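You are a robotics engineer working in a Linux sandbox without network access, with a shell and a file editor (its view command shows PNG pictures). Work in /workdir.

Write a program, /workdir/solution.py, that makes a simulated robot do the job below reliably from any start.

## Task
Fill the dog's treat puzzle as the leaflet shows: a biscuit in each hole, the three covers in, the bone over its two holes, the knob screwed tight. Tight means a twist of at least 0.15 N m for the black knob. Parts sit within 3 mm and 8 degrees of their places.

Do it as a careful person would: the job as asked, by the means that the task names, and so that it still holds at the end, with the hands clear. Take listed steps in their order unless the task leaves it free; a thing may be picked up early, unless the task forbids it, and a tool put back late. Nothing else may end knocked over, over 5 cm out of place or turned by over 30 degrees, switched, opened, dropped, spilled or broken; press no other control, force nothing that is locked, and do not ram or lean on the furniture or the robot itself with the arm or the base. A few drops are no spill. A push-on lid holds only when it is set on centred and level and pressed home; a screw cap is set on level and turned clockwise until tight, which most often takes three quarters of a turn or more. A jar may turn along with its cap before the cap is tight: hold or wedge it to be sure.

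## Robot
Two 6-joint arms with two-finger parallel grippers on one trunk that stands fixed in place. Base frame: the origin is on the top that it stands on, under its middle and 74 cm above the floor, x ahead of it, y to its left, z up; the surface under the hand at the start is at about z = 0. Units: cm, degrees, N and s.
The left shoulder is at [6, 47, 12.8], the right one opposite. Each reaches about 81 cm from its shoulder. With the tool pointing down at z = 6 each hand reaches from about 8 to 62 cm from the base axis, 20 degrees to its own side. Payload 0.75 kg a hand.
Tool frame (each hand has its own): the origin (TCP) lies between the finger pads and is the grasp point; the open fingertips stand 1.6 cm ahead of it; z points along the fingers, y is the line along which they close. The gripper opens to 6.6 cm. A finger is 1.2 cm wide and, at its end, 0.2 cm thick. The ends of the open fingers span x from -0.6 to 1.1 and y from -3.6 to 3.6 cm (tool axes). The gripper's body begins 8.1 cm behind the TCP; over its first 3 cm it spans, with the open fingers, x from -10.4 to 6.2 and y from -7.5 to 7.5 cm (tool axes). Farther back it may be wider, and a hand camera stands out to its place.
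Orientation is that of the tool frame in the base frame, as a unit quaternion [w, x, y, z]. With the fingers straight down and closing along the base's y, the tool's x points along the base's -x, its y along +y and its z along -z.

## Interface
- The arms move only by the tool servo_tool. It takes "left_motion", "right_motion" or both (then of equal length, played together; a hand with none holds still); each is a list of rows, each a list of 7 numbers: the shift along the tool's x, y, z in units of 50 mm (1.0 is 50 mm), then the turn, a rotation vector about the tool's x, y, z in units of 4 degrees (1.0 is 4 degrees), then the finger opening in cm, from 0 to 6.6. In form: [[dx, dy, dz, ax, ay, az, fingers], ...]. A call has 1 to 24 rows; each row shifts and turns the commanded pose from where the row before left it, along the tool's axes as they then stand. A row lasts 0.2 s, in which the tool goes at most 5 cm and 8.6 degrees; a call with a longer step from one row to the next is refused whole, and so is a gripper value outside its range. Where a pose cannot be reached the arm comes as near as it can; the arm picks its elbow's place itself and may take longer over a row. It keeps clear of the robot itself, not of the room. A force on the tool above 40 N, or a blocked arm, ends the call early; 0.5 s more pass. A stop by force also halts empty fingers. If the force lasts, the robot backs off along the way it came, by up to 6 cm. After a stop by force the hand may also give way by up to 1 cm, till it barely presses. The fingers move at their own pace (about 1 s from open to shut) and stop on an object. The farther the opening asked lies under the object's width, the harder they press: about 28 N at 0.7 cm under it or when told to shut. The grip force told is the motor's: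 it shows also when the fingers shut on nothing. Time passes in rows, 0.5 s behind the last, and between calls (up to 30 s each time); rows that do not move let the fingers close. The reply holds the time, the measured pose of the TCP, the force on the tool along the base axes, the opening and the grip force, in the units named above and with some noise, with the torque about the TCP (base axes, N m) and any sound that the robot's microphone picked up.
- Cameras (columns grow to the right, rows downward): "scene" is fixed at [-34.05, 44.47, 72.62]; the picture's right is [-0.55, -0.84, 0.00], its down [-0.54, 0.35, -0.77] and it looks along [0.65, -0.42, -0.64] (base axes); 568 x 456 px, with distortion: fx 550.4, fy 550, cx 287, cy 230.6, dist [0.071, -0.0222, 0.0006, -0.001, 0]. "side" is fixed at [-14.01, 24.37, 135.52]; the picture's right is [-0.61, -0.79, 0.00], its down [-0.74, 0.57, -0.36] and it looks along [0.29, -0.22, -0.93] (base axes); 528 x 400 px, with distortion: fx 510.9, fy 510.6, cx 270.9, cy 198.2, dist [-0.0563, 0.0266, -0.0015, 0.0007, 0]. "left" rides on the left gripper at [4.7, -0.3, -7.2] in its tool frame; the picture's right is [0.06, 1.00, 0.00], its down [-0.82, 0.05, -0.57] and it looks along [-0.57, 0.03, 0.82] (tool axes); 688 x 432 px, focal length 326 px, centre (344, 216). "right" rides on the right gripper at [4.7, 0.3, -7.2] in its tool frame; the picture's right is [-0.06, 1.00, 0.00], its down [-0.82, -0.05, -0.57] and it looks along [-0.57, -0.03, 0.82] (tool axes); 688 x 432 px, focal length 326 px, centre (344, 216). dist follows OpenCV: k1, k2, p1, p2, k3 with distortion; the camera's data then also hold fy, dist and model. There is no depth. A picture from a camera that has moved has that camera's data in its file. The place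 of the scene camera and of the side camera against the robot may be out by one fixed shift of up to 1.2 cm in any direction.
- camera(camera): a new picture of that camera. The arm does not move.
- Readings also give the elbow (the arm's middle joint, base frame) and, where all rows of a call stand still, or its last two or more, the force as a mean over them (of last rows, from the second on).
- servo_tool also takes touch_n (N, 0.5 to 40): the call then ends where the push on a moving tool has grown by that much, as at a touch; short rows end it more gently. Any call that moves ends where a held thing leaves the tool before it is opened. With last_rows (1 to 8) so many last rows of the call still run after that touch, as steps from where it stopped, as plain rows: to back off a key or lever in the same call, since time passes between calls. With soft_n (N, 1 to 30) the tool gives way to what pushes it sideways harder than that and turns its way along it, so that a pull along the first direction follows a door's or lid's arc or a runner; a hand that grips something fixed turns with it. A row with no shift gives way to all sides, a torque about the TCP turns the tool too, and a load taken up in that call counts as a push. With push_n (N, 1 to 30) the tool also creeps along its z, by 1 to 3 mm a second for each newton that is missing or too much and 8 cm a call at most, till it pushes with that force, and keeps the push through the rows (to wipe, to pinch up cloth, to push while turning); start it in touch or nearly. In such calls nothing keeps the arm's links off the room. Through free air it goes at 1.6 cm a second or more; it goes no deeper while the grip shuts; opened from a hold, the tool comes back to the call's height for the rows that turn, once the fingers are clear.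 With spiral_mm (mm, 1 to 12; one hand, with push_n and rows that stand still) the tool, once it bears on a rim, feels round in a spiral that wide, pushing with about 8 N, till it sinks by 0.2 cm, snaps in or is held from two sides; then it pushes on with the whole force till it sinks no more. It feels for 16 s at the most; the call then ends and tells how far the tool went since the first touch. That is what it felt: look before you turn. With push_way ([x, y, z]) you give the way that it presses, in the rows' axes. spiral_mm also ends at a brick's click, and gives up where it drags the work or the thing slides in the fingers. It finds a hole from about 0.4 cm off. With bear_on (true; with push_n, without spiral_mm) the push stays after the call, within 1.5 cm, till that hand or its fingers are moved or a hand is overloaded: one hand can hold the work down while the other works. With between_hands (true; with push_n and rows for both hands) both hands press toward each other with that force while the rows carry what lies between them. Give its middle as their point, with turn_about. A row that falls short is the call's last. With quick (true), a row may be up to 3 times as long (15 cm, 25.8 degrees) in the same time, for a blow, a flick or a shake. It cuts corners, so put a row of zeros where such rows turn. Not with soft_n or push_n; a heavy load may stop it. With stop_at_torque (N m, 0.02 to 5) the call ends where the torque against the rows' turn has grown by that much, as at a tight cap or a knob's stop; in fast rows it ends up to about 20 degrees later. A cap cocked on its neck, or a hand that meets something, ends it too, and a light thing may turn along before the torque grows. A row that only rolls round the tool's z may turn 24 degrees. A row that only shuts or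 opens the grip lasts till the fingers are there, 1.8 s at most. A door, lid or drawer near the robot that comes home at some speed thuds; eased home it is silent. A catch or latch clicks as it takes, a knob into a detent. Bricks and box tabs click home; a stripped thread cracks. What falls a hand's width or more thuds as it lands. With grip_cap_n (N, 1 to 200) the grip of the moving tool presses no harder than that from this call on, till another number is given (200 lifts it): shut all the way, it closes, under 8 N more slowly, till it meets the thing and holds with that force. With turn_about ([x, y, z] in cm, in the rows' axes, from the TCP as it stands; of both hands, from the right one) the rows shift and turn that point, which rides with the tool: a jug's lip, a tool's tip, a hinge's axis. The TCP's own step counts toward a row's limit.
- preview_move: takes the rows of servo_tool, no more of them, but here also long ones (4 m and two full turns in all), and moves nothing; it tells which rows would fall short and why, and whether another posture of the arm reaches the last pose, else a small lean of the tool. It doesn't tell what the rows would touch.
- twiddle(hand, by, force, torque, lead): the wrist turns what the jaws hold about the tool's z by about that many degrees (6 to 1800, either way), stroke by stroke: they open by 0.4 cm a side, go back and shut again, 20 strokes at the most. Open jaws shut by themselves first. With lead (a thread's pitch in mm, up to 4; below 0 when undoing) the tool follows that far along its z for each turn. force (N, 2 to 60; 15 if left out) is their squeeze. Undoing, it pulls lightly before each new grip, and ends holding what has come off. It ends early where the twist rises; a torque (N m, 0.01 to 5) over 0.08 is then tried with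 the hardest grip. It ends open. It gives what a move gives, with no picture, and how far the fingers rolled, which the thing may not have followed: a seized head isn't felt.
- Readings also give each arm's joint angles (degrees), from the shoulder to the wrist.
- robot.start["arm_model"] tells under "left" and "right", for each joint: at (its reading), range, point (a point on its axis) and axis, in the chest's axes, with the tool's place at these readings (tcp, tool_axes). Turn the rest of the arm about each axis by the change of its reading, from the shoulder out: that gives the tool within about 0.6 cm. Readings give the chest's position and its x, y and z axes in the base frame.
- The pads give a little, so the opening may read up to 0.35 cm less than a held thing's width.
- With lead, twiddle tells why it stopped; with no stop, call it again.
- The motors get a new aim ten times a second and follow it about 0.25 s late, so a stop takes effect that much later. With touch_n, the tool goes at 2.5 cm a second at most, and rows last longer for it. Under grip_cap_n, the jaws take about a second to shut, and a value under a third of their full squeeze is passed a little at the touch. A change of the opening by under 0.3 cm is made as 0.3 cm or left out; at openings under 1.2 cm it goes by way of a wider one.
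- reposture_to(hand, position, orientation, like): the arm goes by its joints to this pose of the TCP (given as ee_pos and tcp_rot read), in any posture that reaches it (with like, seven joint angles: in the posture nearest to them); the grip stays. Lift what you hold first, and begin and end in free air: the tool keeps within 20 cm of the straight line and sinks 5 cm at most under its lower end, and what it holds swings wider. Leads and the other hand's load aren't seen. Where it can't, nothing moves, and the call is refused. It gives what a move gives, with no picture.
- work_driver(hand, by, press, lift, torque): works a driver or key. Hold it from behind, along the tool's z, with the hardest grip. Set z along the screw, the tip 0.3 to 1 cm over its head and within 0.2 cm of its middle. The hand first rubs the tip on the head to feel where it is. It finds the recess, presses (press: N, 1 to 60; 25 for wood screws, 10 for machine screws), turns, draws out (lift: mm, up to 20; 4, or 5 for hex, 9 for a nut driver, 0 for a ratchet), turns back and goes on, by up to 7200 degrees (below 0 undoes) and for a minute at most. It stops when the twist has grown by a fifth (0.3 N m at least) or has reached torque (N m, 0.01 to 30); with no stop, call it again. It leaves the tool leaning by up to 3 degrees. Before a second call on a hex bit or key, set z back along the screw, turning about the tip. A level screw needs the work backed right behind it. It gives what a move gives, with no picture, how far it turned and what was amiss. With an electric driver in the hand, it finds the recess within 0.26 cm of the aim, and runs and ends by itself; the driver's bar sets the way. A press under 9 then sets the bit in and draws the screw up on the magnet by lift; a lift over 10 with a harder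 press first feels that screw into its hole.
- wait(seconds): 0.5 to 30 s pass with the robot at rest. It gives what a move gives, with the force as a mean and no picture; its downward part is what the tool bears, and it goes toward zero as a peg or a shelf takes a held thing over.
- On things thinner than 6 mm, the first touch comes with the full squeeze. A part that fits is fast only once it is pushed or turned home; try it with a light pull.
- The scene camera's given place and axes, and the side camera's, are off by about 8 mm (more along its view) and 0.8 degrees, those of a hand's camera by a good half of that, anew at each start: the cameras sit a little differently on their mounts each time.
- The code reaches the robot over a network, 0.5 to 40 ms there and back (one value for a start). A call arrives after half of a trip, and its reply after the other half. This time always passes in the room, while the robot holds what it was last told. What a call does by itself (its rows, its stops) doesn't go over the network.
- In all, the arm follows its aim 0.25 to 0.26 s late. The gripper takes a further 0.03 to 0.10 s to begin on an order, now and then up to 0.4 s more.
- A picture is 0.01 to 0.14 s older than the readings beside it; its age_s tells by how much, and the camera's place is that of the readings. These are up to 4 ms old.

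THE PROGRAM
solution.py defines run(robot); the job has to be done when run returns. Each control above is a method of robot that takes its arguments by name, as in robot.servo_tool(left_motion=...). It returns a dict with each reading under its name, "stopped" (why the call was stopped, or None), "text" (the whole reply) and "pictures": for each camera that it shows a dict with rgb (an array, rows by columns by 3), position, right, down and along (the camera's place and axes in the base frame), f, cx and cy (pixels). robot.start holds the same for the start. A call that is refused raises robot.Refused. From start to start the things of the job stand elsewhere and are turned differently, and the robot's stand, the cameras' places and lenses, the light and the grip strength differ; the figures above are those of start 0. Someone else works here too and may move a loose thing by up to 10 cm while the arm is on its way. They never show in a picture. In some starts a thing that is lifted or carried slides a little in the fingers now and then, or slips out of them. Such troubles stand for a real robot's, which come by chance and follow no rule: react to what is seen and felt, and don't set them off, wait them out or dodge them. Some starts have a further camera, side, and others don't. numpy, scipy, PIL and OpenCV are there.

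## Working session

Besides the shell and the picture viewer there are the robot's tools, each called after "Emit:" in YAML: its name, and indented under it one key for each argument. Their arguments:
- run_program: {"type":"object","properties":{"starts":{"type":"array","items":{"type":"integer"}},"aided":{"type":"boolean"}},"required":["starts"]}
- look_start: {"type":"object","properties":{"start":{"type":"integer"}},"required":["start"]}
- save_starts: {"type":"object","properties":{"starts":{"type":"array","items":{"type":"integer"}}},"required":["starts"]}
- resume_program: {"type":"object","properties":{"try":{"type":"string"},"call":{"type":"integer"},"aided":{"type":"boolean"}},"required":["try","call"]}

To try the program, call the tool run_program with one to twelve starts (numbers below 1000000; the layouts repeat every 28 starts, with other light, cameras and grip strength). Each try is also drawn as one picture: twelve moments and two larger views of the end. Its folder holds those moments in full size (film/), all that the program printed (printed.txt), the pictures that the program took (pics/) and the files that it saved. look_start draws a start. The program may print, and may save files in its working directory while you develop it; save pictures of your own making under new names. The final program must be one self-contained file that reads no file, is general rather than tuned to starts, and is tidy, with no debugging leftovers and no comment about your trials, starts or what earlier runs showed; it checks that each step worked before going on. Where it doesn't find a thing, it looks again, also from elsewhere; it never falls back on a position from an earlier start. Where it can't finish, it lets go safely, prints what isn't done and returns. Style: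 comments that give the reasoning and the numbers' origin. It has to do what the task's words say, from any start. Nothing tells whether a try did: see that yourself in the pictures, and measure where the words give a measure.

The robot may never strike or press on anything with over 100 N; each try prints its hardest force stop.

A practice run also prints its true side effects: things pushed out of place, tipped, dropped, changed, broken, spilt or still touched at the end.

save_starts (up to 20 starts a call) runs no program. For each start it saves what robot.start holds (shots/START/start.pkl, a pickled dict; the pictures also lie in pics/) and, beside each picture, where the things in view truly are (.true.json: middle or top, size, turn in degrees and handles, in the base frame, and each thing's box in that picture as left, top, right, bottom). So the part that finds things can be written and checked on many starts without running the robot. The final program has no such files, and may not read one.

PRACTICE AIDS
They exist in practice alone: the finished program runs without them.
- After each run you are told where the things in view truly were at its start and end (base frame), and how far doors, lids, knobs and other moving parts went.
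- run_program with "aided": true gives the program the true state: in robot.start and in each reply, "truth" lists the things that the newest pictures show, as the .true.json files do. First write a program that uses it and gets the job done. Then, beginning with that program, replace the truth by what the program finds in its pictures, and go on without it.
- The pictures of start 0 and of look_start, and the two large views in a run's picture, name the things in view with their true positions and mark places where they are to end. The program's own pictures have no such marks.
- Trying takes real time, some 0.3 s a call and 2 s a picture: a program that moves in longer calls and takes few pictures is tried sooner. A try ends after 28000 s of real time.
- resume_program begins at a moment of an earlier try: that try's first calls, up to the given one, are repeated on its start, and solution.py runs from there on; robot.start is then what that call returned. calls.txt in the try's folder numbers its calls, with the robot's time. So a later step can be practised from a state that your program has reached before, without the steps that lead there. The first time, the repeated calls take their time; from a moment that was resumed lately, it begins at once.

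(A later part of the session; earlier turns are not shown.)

```bash
cd /workdir; ls runs dev dev/src; cat runs/009_start1/out.txt | tail -40
```

```text
dev:
G.pkl
XS.pkl
XS_old.pkl
__pycache__
bfit0.pkl
bfit1.pkl
boardba.py
colstat.py
dbg.py
explore_lib.py
geo0.py
harness.py
kin.py
load.py
mont.py
plot.py
src
t1.py
t2.py
t3.py
t4.py
t5.py
t6.py
t6b.py
t7.py
u1.py
u10.py
u11.py
u12.py
u13.py
u14.py
u15.py
u16.py
u17.py
u2.py
u3.py
u4.py
u5.py
u6.py
u7.py
u8.py
u9.py
vis.py
xlib.py

dev/src:
10_geometry.py
20_shapes.py
25_things.py
30_vision.py
40_arm.py
50_calibration.py
60_scene.py
70_plan.py
80_job.py

runs:
003_start7
004_start0
005_start0
005_start1
005_start10
005_start13
005_start15
005_start2
006_start0
007_start1
008_start1
009_start1
#0 t0 calibrate 
#4    add_fingers _ -> True 
#4    find_leaflet (_) -> None [51.00 8.00 0.00|-8.0 0.0]
#6    solve  -> [19.91 2.77 3.50|-96.0 0.0] n 2 cost 2.3
#8    solve  -> [20.03 2.68 3.50|-95.6 0.0] n 3 cost 4.5
#10    solve  -> [20.17 2.69 3.50|-95.7 0.0] n 4 cost 7.1
#12    solve  -> [20.18 2.72 3.50|-95.6 0.0] n 5 cost 7.5
#14    solve  -> [20.16 2.75 3.50|-95.6 0.0] n 6 cost 9.9
#16    solve  -> [20.17 2.74 3.50|-95.5 0.0] n 7 cost 12.4
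#18    solve  -> [20.17 2.74 3.50|-95.5 0.0] n 8 cost 12.6
#19    fingers 2.50 -> None gap 2.47
#20    add_fingers _ -> True 
   ! call 22 servo_tool stopped in row 9 (right hand): the arm was blocked (upper arm on something outside); the commanded pose is now the measured one ['the right upper arm leant on something, up to 33 N', 'hardest press of base, trunk or arm so far: 31 N', 'stopped in row 9 (right hand): the arm was blocked (upper arm on something outside); the commanded pose is now the measured one']
#22 SETBACK in calibrate: the right arm was stopped: stopped in row 9 (right hand): the arm was blocked (upper arm on something outside); the commanded pose is now the measured one
Traceback (most recent call last):
  File "/workdir/dev/harness.py", line 80, in main
    try: job.run()
         ~~~~~~~^^
  File "/workdir/dev/src/80_job.py", line 327, in run
    self.calibrate()
    ~~~~~~~~~~~~~~^^
  File "/workdir/dev/harness.py", line 51, in g
    try: r=f(*a,**k)
           ~^^^^^^^^
  File "/workdir/dev/src/80_job.py", line 63, in calibrate
    self.travel(arm, outlook, rest=2)
    ~~~~~~~~~~~^^^^^^^^^^^^^^^^^^^^^^
  File "/workdir/dev/src/80_job.py", line 37, in travel
    self.go(arm, goal, rest)
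    ~~~~~~~^^^^^^^^^^^^^^^^^
  File "/workdir/dev/src/80_job.py", line 25, in go
    arm.follow(leg, rest if leg is legs[-1] else 0)
    ~~~~~~~~~~^^^^^^^^^^^^^^^^^^^^^^^^^^^^^^^^^^^^^
  File "/workdir/dev/src/40_arm.py", line 118, in follow
    self._must(aims, rest)
    ~~~~~~~~~~^^^^^^^^^^^^
  File "/workdir/dev/src/40_arm.py", line 107, in _must
    raise Setback(f"the {self.side} arm was stopped: {reply['stopped'] or 'out of reach'}")
S.Setback: the right arm was stopped: stopped in row 9 (right hand): the arm was blocked (upper arm on something outside); the commanded pose is now the measured one
calls 22 pics 9 wall 51 cpu 4
```

```bash
cd /workdir/dev; cat load.py harness.py dbg.py mont.py; wc -l src/*.py
```

```text
import glob,sys,types
def load(upto='99'):
    m=types.ModuleType('S'); sys.modules['S']=m
    for f in sorted(glob.glob('/workdir/dev/src/*.py')):
        if f.split('/')[-1][:2]<=upto: exec(compile(open(f).read(),f,'exec'),m.__dict__)
    return m
"""dev only: logs all replies, traces the job's steps, replays offline"""
import sys,pickle,time,traceback,functools,copy,os,json
import numpy as np,cv2
np.set_printoptions(precision=2,suppress=True,linewidth=250)
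STD=('time_s','left_','right_','chest','taken','left joints allow','right joints allow','stops so far')
class Rec:
    def __init__(s,robot): s._r=robot; s.start=robot.start; s.Refused=robot.Refused; s.log=[]; s.n=0; s.t=0; s.truth=robot.start.get('truth'); s.npic=0
    def __getattr__(s,name):
        def call(**kw):
            o=getattr(s._r,name)(**kw); s.n+=1; s.t=o.get('time_s',s.t); s.truth=o.get('truth',s.truth); r=dict(o)
            if o.get('pictures'):
                s.npic+=1; r['pictures']={k:{**v,'rgb':cv2.imencode('.png',v['rgb'],[cv2.IMWRITE_PNG_COMPRESSION,1])[1]} for k,v in o['pictures'].items()}
            s.log.append((name,kw,r)); ex=[l for l in o['text'].split('\n') if l and not l.startswith(STD)]
            if ex or o.get('stopped'): print('   ! call',s.n,name,o.get('stopped'),ex)
            return o
        return call
    def save(s): pickle.dump((s.start,s.log),open('rec.pkl','wb'))
class Replay:
    class Refused(Exception): pass
    def __init__(s,d): s.start,s.log=pickle.load(open(d+'/rec.pkl','rb')); s.i=0
    def __getattr__(s,name):
        def call(**kw):
            if s.i>=len(s.log): raise SystemExit('end of log')
            n,k,o=s.log[s.i]; s.i+=1
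            if n!=name: raise SystemExit('diverged at %d'%s.i)
            o=dict(o)
            if o.get('pictures'): o['pictures']={k:{**v,'rgb':cv2.imdecode(v['rgb'],1)} for k,v in o['pictures'].items()}
            return o
        return call
def short(S,x):
    if isinstance(x,np.ndarray): return '[%.2f %.2f %.2f|%.1f %.1f]'%(*x[:3,3],S.yaw_of(x),S.lean_of(x)) if x.shape==(4,4) else str(x) if x.size<7 else 'arr'
    if isinstance(x,(float,np.floating)): return '%.2f'%x
    if isinstance(x,S.Arm): return x.side[0].upper()
    if isinstance(x,S.Thing): return x.kind.name+short(S,x.pose)
    if isinstance(x,(S.Kind,S.Seat)): return x.name
    if isinstance(x,S.Fit): return 'fit%s s%.2f n%d'%(short(S,x.pose),x.score,x.count)
    if isinstance(x,S.Move): return 'move(%.1f %s tilt %.0f turn %d)'%(x.cost,x.arm and x.arm.side,np.degrees(np.arcsin(x.grip[2,0]))*-1 if x.grip is not None else 0,x.turn)
    if isinstance(x,(tuple,list)): return '('+' '.join(short(S,a) for a in x[:6])+')'
    if isinstance(x,(bool,np.bool_,int,str,type(None))): return str(x)
    return '_'
def trace(S,rec,extra={}):
    depth=[0]
    def wrap(cls,name,pre=True,post=None):
        f=getattr(cls,name,None)
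        if f is None: return
        @functools.wraps(f)
        def g(*a,**k):
            head=' '*depth[0]+name+' '+' '.join(short(S,x) for x in a[1:])
            if pre: print('#%d t%.0f %s'%(rec.n,rec.t,head))
            depth[0]+=1; n0=rec.n; t0=time.process_time()
            try: r=f(*a,**k)
            except S.Setback as e:
                if not getattr(e,'told',0): e.told=1; print('#%d SETBACK in %s: %s'%(rec.n,name,e))
                raise
            finally: depth[0]-=1
            if post or not pre: print('#%d   %s -> %s %s'%(rec.n,head if not pre else ' '*depth[0]+name,short(S,r),post(a,r,rec.n-n0,time.process_time()-t0) if post else ''))
            return r
        setattr(cls,name,g)
    def hold(a,r,n,t):
        j=a[0]; P=a[1].tool()@j.hold; tr=[x for x in (rec.truth or []) if j.held.kind.name.split()[0] in x['name'].replace('round dog','') and np.linalg.norm(np.array(x['centre'][:2])-P[:2,3])<3]
        return 'hold %s axis %s at %s %s'%(j.hold[:3,3],j.hold[:3,2]*57.3,short(S,P),[(x['centre'],x['yaw'],x['tilt']) for x in tr] or '')
    J=S.Job
    for n in 'calibrate search see_board take line_up put_in put_down screw_on recover tighten hand_over right_up'.split(): wrap(J,n)
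    wrap(J,'plan',False,lambda a,r,n,t:'cpu %.1f'%t); wrap(J,'sight',False); wrap(J,'measure_hold',False,hold); wrap(J,'lower',False)
    wrap(S.Arm,'settle',False,lambda a,r,n,t:'%d calls'%n); wrap(S.Arm,'fingers',False,lambda a,r,n,t:'gap %.2f'%a[0].gap)
    wrap(S.Scene,'track_board',False,lambda a,r,n,t:short(S,a[0].board)); wrap(S.Scene,'find_leaflet',False,lambda a,r,n,t:short(S,a[0].leaflet))
    wrap(S.Calibration,'solve',False,lambda a,r,n,t:'n %d cost %.1f'%(len(a[0].boards),a[0].cost)); wrap(S.Calibration,'add_fingers',False)
    for n in 'inspect check_seat stroke'.split(): wrap(J,n,False)
    f=S.Scene.enter
    def enter(s,kind,placed,*a,**k):
        n=len(s.loose); r=f(s,kind,placed,*a,**k)
        if len(s.loose)>n: print('#%d    new %s %s'%(rec.n,kind.name,short(S,placed)))
        return r
    S.Scene.enter=enter
def main(robot,after=None,out='out.txt'):
    if out: sys.stdout=open(out,'w',buffering=1)
    from load import load
    S=load(); rec=Rec(robot); trace(S,rec); t=time.time(); job=S.Job(rec)
    if after: after(S,rec,job)
    try: job.run()
    except SystemExit as e: print('exit',e)
    except Exception: traceback.print_exc(file=sys.stdout)
    print('calls',rec.n,'pics',rec.npic,'wall %.0f cpu %.0f'%(time.time()-t,time.process_time()))
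    if not isinstance(robot,Replay): rec.save()
    return S,rec,job
import numpy as np,cv2,sys
S=sys.modules['S']
np.set_printoptions(precision=2,suppress=True,linewidth=220)
def img(view,gamma=.8): return (255*np.clip((view.shade**2-2)/255,0,1)**gamma)[...,::-1].astype(np.uint8).copy()
def draw(view,items,box=None,scale=1,gamma=.8):
    im=img(view,gamma); im[(view.free<.5)&(np.indices(im.shape[:2]).sum(0)%8==0)]=(90,60,60); o=np.zeros(2)
    if box:
        c=np.round(view.project(S.carry(items[0][1],items[0][0].corners().mean(0)))); c=np.clip(c,box,np.array(im.shape[1::-1])-box).astype(int); o=c-box; im=im[o[1]:o[1]+2*box,o[0]:o[0]+2*box]
    im=cv2.resize(im,None,fx=scale,fy=scale,interpolation=cv2.INTER_CUBIC)
    for sh,T in items:
        e=S.find_edges(view,sh,T,2)
        if e is None: continue
        r=((e['found']-e['pixel'])*e['normal']).sum(1)
        for p,h,x in zip(e['pixel'],e['hit'],r): cv2.circle(im,tuple(int(a) for a in np.round(((p-o+.5)*scale-.5)*8)),7,(255,255,0) if h and abs(x)<1.2 else (255,0,255),-1,cv2.LINE_AA,3)
    return im
import sys, cv2, numpy as np, os
def mont(files,out,cols=3,scale=1.0,crop=None):
    ims=[]
    for f in files:
        im=cv2.imread(f) if isinstance(f,str) else f[0]
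        lab=os.path.basename(f) if isinstance(f,str) else f[1]
        if crop: im=im[crop[1]:crop[3],crop[0]:crop[2]]
        if scale!=1: im=cv2.resize(im,None,fx=scale,fy=scale,interpolation=cv2.INTER_CUBIC if scale>1 else cv2.INTER_AREA)
        im=im.copy(); cv2.putText(im,lab,(4,im.shape[0]-6),0,0.5,(0,255,255),1); ims.append(im)
    H=max(i.shape[0] for i in ims); W=max(i.shape[1] for i in ims)
    rows=(len(ims)+cols-1)//cols; M=np.zeros((rows*H,cols*W,3),np.uint8)
    for k,im in enumerate(ims): M[k//cols*H:k//cols*H+im.shape[0],k%cols*W:k%cols*W+im.shape[1]]=im
    cv2.imwrite(out,M)
if __name__=='__main__':
    import argparse
    a=argparse.ArgumentParser(); a.add_argument('f',nargs='+'); a.add_argument('-o',default='/workdir/view/m.png'); a.add_argument('-c',type=int,default=3); a.add_argument('-s',type=float,default=1); a.add_argument('-k',type=int,nargs=4)
    a=a.parse_args(); mont(a.f,a.o,a.c,a.s,a.k)
  146 src/10_geometry.py
  136 src/20_shapes.py
  132 src/25_things.py
  212 src/30_vision.py
  173 src/40_arm.py
   86 src/50_calibration.py
  198 src/60_scene.py
  139 src/70_plan.py
  333 src/80_job.py
 1555 total
```

```bash
cd /workdir/dev/src; cat 10_geometry.py 20_shapes.py 25_things.py
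```

```text
import copy
import functools
import itertools

import cv2
import numpy as np
from numpy.linalg import inv, norm
from scipy.optimize import least_squares
from scipy.spatial.transform import Rotation

# ---------------------------------------------------------------------------
# Rigid motions. Lengths are in cm and angles in degrees throughout.
# ---------------------------------------------------------------------------

UP = np.array([0.0, 0.0, 1.0])


def rot_x(angle):
    c, s = np.cos(np.radians(angle)), np.sin(np.radians(angle))
    return np.array([[1, 0, 0], [0, c, -s], [0, s, c]])


def rot_y(angle):
    c, s = np.cos(np.radians(angle)), np.sin(np.radians(angle))
    return np.array([[c, 0, s], [0, 1, 0], [-s, 0, c]])


def rot_z(angle):
    c, s = np.cos(np.radians(angle)), np.sin(np.radians(angle))
    return np.array([[c, -s, 0], [s, c, 0], [0, 0, 1]])


def rot_from_vector(vector):
    return cv2.Rodrigues(np.radians(np.asarray(vector, float)))[0]


def vector_from_rot(rot):
    return np.degrees(Rotation.from_matrix(rot).as_rotvec())


def pose(rot=np.eye(3), place=(0, 0, 0)):
    result = np.eye(4)
    result[:3, :3], result[:3, 3] = rot, place
    return result


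def upright(x, y, z=0.0, yaw=0.0):
    return pose(rot_z(yaw), (x, y, z))


def moved(frame, shift):
    """The pose shifted along the base axes."""
    return pose(frame[:3, :3], frame[:3, 3] + shift)


def carry(frame, points):
    return np.asarray(points) @ frame[:3, :3].T + frame[:3, 3]


def nudged(frame, step):
    """The pose after a step (shift, rotation vector) in its own axes."""
    return frame @ pose(rot_from_vector(step[3:]), step[:3])


def step_between(first, second):
    change = inv(first) @ second
    return np.r_[change[:3, 3], vector_from_rot(change[:3, :3])]


def yaw_of(frame):
    return np.degrees(np.arctan2(frame[1, 0] - frame[0, 1], frame[0, 0] + frame[1, 1]))


def lean_of(frame):
    return np.degrees(np.arccos(np.clip(frame[2, 2], -1, 1)))


def wrap(angle, period=360.0):
    return (angle + period / 2) % period - period / 2


def apart(first, second):
    """Distance of two poses, seen from above."""
    return norm(first[:2, 3] - second[:2, 3])


def ramp(value, low, high):
    return np.clip((value - low) / (high - low), 0, 1)


def unit(vectors):
    return vectors / (norm(vectors, axis=-1, keepdims=True) + 1e-12)


# ---------------------------------------------------------------------------
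# The arms. Link lengths and joint ranges are those of robot.start["arm_model"].
# ---------------------------------------------------------------------------

SHOULDER = {"left": np.array([6.0, 47.0, 12.8]), "right": np.array([6.0, -47.0, 12.8])}
UPPER_ARM = np.array([5.95, 0.0, 30.0])
FOREARM = 30.0
WRIST_TO_TCP = 19.97
JOINT_LOW = np.array([-175.0, -104.0, 2.0, -175.0, -105.0, -175.0])
JOINT_HIGH = np.array([175.0, 70.0, 178.0, 175.0, 126.0, 175.0])


def arm_chain(side, q):
    """Elbow, wrist and tool pose at the joint angles q."""
    upper = rot_z(q[0]) @ rot_y(q[1])
    fore = upper @ rot_y(q[2])
    tool = fore @ rot_z(q[3]) @ rot_y(q[4]) @ rot_z(q[5])
    elbow = SHOULDER[side] + upper @ UPPER_ARM
    wrist = elbow + FOREARM * fore[:, 2]
    return elbow, wrist, pose(tool, wrist + WRIST_TO_TCP * tool[:, 2])


def forward(side, q):
    return arm_chain(side, q)[2]


def backward(side, tool):
    """Joint angles (elbow up) for a tool pose, or None where it is out of reach."""
    wrist = tool[:3, 3] - WRIST_TO_TCP * tool[:3, 2] - SHOULDER[side]
    upper, crank = norm(UPPER_ARM), np.arctan2(UPPER_ARM[0], UPPER_ARM[2])
    cosine = (wrist @ wrist - upper**2 - FOREARM**2) / (2 * upper * FOREARM)
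    if abs(cosine) > 1:
        return None
    bend = np.arccos(cosine)
    pitch = np.arctan2(norm(wrist[:2]), wrist[2])
    pitch -= np.arctan2(FOREARM * np.sin(bend), upper + FOREARM * cosine)
    q = np.degrees([np.arctan2(wrist[1], wrist[0]), pitch - crank, bend + crank])
    rest = (rot_z(q[0]) @ rot_y(q[1] + q[2])).T @ tool[:3, :3]
    hand = [np.arctan2(rest[1, 2], rest[0, 2]), np.arccos(np.clip(rest[2, 2], -1, 1)),
            np.arctan2(rest[2, 1], -rest[2, 0])]
    return np.r_[q, np.degrees(hand)]


def hand_pose(place, yaw, tilt=0.0):
    """Fingers down and closing level; tilt swings them forward, towards the heading yaw."""
    return pose(rot_z(yaw) @ rot_y(180 - tilt), place)


def heading(side, place):
    """The yaw at which the hand faces away from its shoulder."""
    away = np.asarray(place)[:2] - SHOULDER[side][:2]
    return np.degrees(np.arctan2(away[1], away[0]))
# ---------------------------------------------------------------------------
# Shapes of the things, as the edges that a camera sees of them. The sizes were
# measured in close-up pictures. A part's origin is the middle of its underside.
# ---------------------------------------------------------------------------


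def circle(radius, centre=(0, 0), count=36):
    turn = np.linspace(0, 2 * np.pi, count, endpoint=False)
    return np.c_[np.cos(turn), np.sin(turn)] * radius + centre


def rectangle(half_x, half_y):
    return np.array([[1, 1], [-1, 1], [-1, -1], [1, -1]]) * (half_x, half_y)


def blunt_triangle(to_side, to_corner):
    """Equilateral with cut corners, one of which points along +y."""
    half = (2 * to_side - to_corner) / np.sqrt(3)
    corner = np.array([[half, to_corner], [-half, to_corner]])
    return np.vstack([corner @ rot_z(turn)[:2, :2].T for turn in (0, 120, 240)])


def along_loop(loop, count):
    """Evenly spread points of an anticlockwise loop, and the outward normals there."""
    sides = np.roll(loop, -1, 0) - loop
    starts = np.r_[0, np.cumsum(norm(sides, axis=1))]
    way = (np.arange(count) + 0.5) / count * starts[-1]
    side = np.searchsorted(starts, way) - 1
    along = unit(sides)[side]
    return loop[side] + along * (way - starts[side])[:, None], along[:, ::-1] * (1, -1)


def at_height(flat, height):
    return np.c_[flat, np.full(len(flat), height)]


class Shape:
    """Convex solids, and points on their edges and on marks on their faces.

    Each point knows the two faces that meet there. Where just one of them faces
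    the camera it lies on the outline, at which the solid's colour ends. Where
    both do it lies on a crease, which shows as a step in shading.
    """

    def __init__(self):
        self.solids, self.colours, self.samples = [], [], {}

    def _add(self, colour, point, along, out, faces, crease=False, mark=False):
        if colour not in self.colours:
            self.colours.append(colour)
        count = len(point)
        new = dict(point=point, along=along, out=out,
                   first=np.broadcast_to(faces[0], (count, 3)),
                   second=np.broadcast_to(faces[1], (count, 3)),
                   colour=np.full(count, self.colours.index(colour)),
                   crease=np.full(count, crease), mark=np.full(count, mark),
                   solid=np.full(count, len(self.solids) - 1))
        self.samples = {key: np.concatenate([self.samples.get(key, value[:0]), value])
                        for key, value in new.items()}

    def solid(self, colour, loop, profile, count, creases=()):
        """A prism on the loop; profile lists (inset, height) from the bottom up."""
        sides = unit(np.roll(loop, -1, 0) - loop)[:, ::-1] * (1, -1)
        before = np.roll(sides, 1, 0)
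        mitre = (sides + before) / (1 + (sides * before).sum(1))[:, None]
        rings = [at_height(loop - inset * mitre, height) for inset, height in profile]
        slopes = unit(np.diff(np.array(profile, float), axis=0))[:, ::-1]
        slopes = np.vstack([(0, -1), slopes, (0, 1)])

        def face(outward, level):
            return at_height(outward * slopes[level, 0], slopes[level, 1])

        normals = np.vstack([face(sides, level) for level in range(len(slopes))])
        limits = (normals * np.vstack(rings[:1] + rings)).sum(1)
        distinct = slice(len(loop) - 1, 1 - len(loop))  # the two end faces come once per side
        self.solids.append((normals[distinct], limits[distinct], np.vstack(rings)))
        if colour is None:
            return self
        for level, ring in enumerate(rings):
            flat, outward = along_loop(ring[:, :2], count)
            faces = face(outward, level), face(outward, level + 1)
            self._add(colour, at_height(flat, ring[0, 2]), at_height(outward[:, ::-1] * (-1, 1), 0),
                      faces[0] + faces[1], faces, crease=level in creases)
        for level in range(1, len(rings)):
            rise = rings[level] - rings[level - 1]
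            faces = face(sides, level), face(before, level)
            for share in (0.25, 0.5, 0.75) if rise[0, 2] > 0.5 else ():
                self._add(colour, rings[level - 1] + share * rise, unit(rise), faces[0] + faces[1], faces)
        return self

    def mark(self, loop, height, count, cone=0.0):
        """A dark patch or hole on an upper face; with a cone it shows from steeply above only."""
        flat, outward = along_loop(loop, count)
        faces = at_height(outward * cone, 1), at_height(-outward * cone, 1)
        self._add("dark", at_height(flat, height), at_height(outward[:, ::-1] * (-1, 1), 0),
                  at_height(outward, 0), faces, mark=True)
        return self

    def dark_line(self, start, end, out, count):
        """An edge of a finger, which the hand's camera always sees from behind."""
        points = np.linspace(start, end, count + 4)[2:-2]
        self._add("dark", points, np.tile(unit(end - start), (count, 1)), np.tile(out, (count, 1)),
                  (-UP, -UP), mark=True)
        return self

    def corners_at(self, placed):
        return [carry(placed, corners) for _, _, corners in self.solids]

    def planes_at(self, placed, margin=0.0):
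        """Each solid, grown by the margin, as the half-spaces normals @ point < limits."""
        turned = [(normals @ placed[:3, :3].T, limits) for normals, limits, _ in self.solids]
        return [(normals, limits + normals @ placed[:3, 3] + margin) for normals, limits in turned]

    def corners(self):
        return np.vstack([solid[2] for solid in self.solids])

    def seen_from(self, eye):
        """The samples that show from the eye, which is given in the shape's frame."""
        samples = self.samples
        rays = eye - samples["point"]
        first, second = ((rays * samples[key]).sum(1) > 0 for key in ("first", "second"))
        shows = np.where(first & second, samples["crease"] | samples["mark"],
                         (first != second) & ~samples["mark"])
        for number, (normals, limits, _) in enumerate(self.solids):
            index = np.flatnonzero(shows & (samples["solid"] != number) & ~samples["mark"])
            # A ray is inside a convex solid between its last entry and its first exit;
            # 0.05 cm of margin also drops points that merely touch another solid.
            depth = limits + 0.05 - samples["point"][index] @ normals.T
            rate = rays[index] @ normals.T
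            cross = depth / np.where(abs(rate) < 1e-9, 1e-9, rate)
            enter = np.where(rate < -1e-9, cross, 0).max(1, initial=0)
            leave = np.where(rate >= -1e-9, cross, 1).min(1, initial=1)
            shows[index[enter < leave]] = False
        seen = {key: samples[key][shows] for key in ("point", "along", "out", "colour", "mark")}
        seen["crease"] = (first & second & samples["crease"])[shows]
        return seen
class Kind:
    """A sort of loose part and how it is gripped.

    colour: the map in which it is looked for. period: the turn after which it looks and fits the
    same (0 if round). width: what the fingers close on. tips: how high over its underside the
    fingertips end. squeeze: the grip force in N.
    """

    def __init__(self, name, shape, colour, period, width, tips, squeeze):
        self.name, self.shape, self.colour, self.period = name, shape, colour, period
        self.width, self.tips, self.squeeze = width, tips, squeeze
        self.height = shape.corners()[:, 2].max()
        self.radius = norm(shape.corners()[:, :2], axis=1).max()

    def likenesses(self):
        """The turns that leave the part as it is; for a round one, every 10 degrees."""
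        return np.arange(0, 360, self.period or 10)


def cover_kind(name, colour, plate, period):
    """A 0.8 cm plate with a wooden handle; the fingers take the handle's 2.1 cm head."""
    shape = Shape().solid(colour, plate, [(0, 0), (0, 0.8)], 48, creases=(1,))
    shape.solid(None, circle(0.6, count=12), [(0, 0.8), (0, 1.95)], 0)
    shape.solid("wood", circle(1.05), [(0, 1.95), (0, 3.08), (0.3, 3.4)], 24, creases=(1, 2))
    return Kind(name, shape, colour, period, width=2.1, tips=1.7, squeeze=20)


def bone_shape():
    shape = Shape().solid("white", rectangle(6.4, 1.8), [(0, 0), (0, 1.4)], 90, creases=(1,))
    for lobe in rectangle(6.4, 1.2):
        shape.solid("white", circle(1.5, lobe, 24), [(0, 0), (0, 1.4)], 20, creases=(1,))
    return shape.mark(circle(0.63), 1.4, 20)


def knob_shape():
    shape = Shape().solid(None, circle(1.2, count=18), [(0, 0), (0, 0.67)], 0)
    return shape.solid("black", circle(1.59), [(0, 0.67), (0, 1.78), (0.29, 2.1)], 36, creases=(1, 2))


def biscuit_shape():
    profile = [(0.13, 0), (0, 0.13), (0, 1.31), (0.13, 1.5)]
    return Shape().solid("biscuit", circle(1.2), profile, 32, creases=(2, 3))


# A biscuit is held by its upper part, as there is no room for fingers beside it in a hole.
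BISCUIT = Kind("biscuit", biscuit_shape(), "biscuit", 0, width=2.4, tips=0.65, squeeze=12)
ROUND_COVER = cover_kind("round cover", "red", circle(2.6), 0)
SQUARE_COVER = cover_kind("square cover", "blue", rectangle(2.4, 2.4), 90)
TRIANGLE_COVER = cover_kind("triangle cover", "green", blunt_triangle(2.0, 2.95), 120)
BONE = Kind("bone", bone_shape(), "white", 180, width=3.6, tips=0.35, squeeze=28)
KNOB = Kind("knob", knob_shape(), "black", 0, width=3.2, tips=0.6, squeeze=28)
KINDS = (BISCUIT, ROUND_COVER, SQUARE_COVER, TRIANGLE_COVER, BONE, KNOB)

# The board's frame has its origin in the middle of the top face, x along its length and y
# towards the stud. Holes and recesses have a 0.15 cm chamfer.
BOARD_TOP = 3.5
RECESS_DEPTH = 0.8
PLAIN_HOLES = ((-4.8, 5.0), (4.8, 5.0))
STUD = (0.0, 5.0)
STUD_HEIGHT = 2.9
RECESSES = {ROUND_COVER: ((-9.2, -4.2), circle(2.7)),
            SQUARE_COVER: ((0.0, -4.2), rectangle(2.5, 2.5)),
            TRIANGLE_COVER: ((9.2, -4.8), blunt_triangle(2.1, 3.05))}


def board_shape():
    quarters = [circle(1.8, corner, 16)[np.arange(4 * k, 4 * k + 5) % 16]
                for k, corner in enumerate(rectangle(12.7, 7.7))]
    shape = Shape().solid("wood", np.vstack(quarters), [(0, -3.2), (0, 0)], 130, creases=(1,))
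    for hole in PLAIN_HOLES:
        shape.mark(circle(1.5, hole), -0.15, 28)
    for centre, outline in RECESSES.values():
        shape.mark(outline + centre, -0.15, 32).mark(circle(1.5, centre), -RECESS_DEPTH, 24, cone=1.0)
    for sign in (-1, 1):  # the two printed paws
        paw = upright(11.2 * sign, 4.95, 0, -20 * sign)
        blots = [(circle(1) * (0.68, 0.62), 12)]
        blots += [(circle(1) * (0.28, 0.37) + toe, 6)
                  for toe in ((0.42, 1.47), (-0.42, 1.47), (1.07, 0.81), (-1.07, 0.81))]
        for loop, count in blots:
            shape.mark(carry(paw, at_height(loop, 0))[:, :2], 0, count)
    return shape.solid(None, circle(0.57, STUD, 10), [(0, 0), (0, STUD_HEIGHT)], 0)


BOARD = board_shape()

# The leaflet is an A3 sheet on a stand. Its frame lies on the table under the middle of the
# sheet's lower edge, with x pointing away from the reader; the sheet leans back by 27 degrees.
SHEET = Shape().solid("white", rectangle(14.85, 21.0), [(0, -0.05), (0, 0)], 120)
SHEET_IN_LEAFLET = pose(rot_y(-63), rot_y(-63) @ (14.85, 0, 0))
LEAFLET = Shape().solid(None, np.array([[0, 0], [19.3, 0], [13.5, 26.5]]), [(0, -21), (0, 21)], 0)
LEAFLET_UPRIGHT = pose(rot_x(90))

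# The fingers in the tool frame, as the hand cameras show them: (x, y beyond the gap, z).
FINGER_OUTLINE = np.array([[1.72, 2.16, -2.7], [0.82, 0.18, 1.79], [0.82, 0.0, 1.79],
                           [-0.17, 0.0, 1.79], [-1.9, 0.48, -3.0]])
FINGER_HULL = np.array([[0.82, 0.0, 1.79], [-0.17, 0.0, 1.79], [0.82, 0.2, 1.79], [-0.17, 0.2, 1.79],
                        [1.0, 0.6, 0.85], [-0.5, 0.6, 0.85], [1.2, 1.0, -0.1], [-0.85, 1.0, -0.1],
                        [1.4, 1.4, -1.0], [-1.2, 1.4, -1.0], [1.8, 2.3, -3.0], [-1.9, 2.3, -3.0],
                        [2.3, 3.6, -5.0], [-2.6, 3.6, -5.0]])
PAD = np.array([0.3, 0.0, 1.39])  # middle of the grip, 0.4 cm behind the fingertips
OPEN = 6.6


def both_fingers(points, gap):
    return [(points + (0, gap / 2, 0)) * (1, sign, 1) for sign in (1, -1)]


def finger_shape(gap):
    shape = Shape()
    for sign, (back, outer, near, far, root) in zip((1, -1), both_fingers(FINGER_OUTLINE, gap)):
        shape.dark_line(0.6 * back + 0.4 * outer, outer, (0, sign, 1), 14)
        shape.dark_line(near, far, (0, -sign, 0), 6).dark_line(far, root, (0, -sign, 0), 16)
    return shape


def finger_screens(gap):
    """Two convex pieces per finger that cover what it hides, out to the picture's border."""
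    inner = np.array([[-2.98, 0.78, -6.0]])
    wedge = np.vstack([FINGER_OUTLINE, inner])
    flank = np.vstack([FINGER_OUTLINE[:1], inner, FINGER_OUTLINE[:1] + (0, 9, 0), inner + (0, 9, 0)])
    return both_fingers(wedge, gap) + both_fingers(flank, gap)


def gripper_body():
    """Points on the gripper's body, as the robot's description gives it, and on the wrist."""
    rim = along_loop(rectangle(8.3, 7.5) + (-2.1, 0), 20)[0]
    rim = np.vstack([rim, rectangle(8.3, 7.5) + (-2.1, 0), rectangle(4, 4)])
    wrist = [at_height(circle(5.0, count=8), z) for z in (-17, -21, -25)]
    return np.vstack([at_height(rim, -8.1), at_height(rim, -13.0)] + wrist)


GRIPPER_BODY = gripper_body()
```

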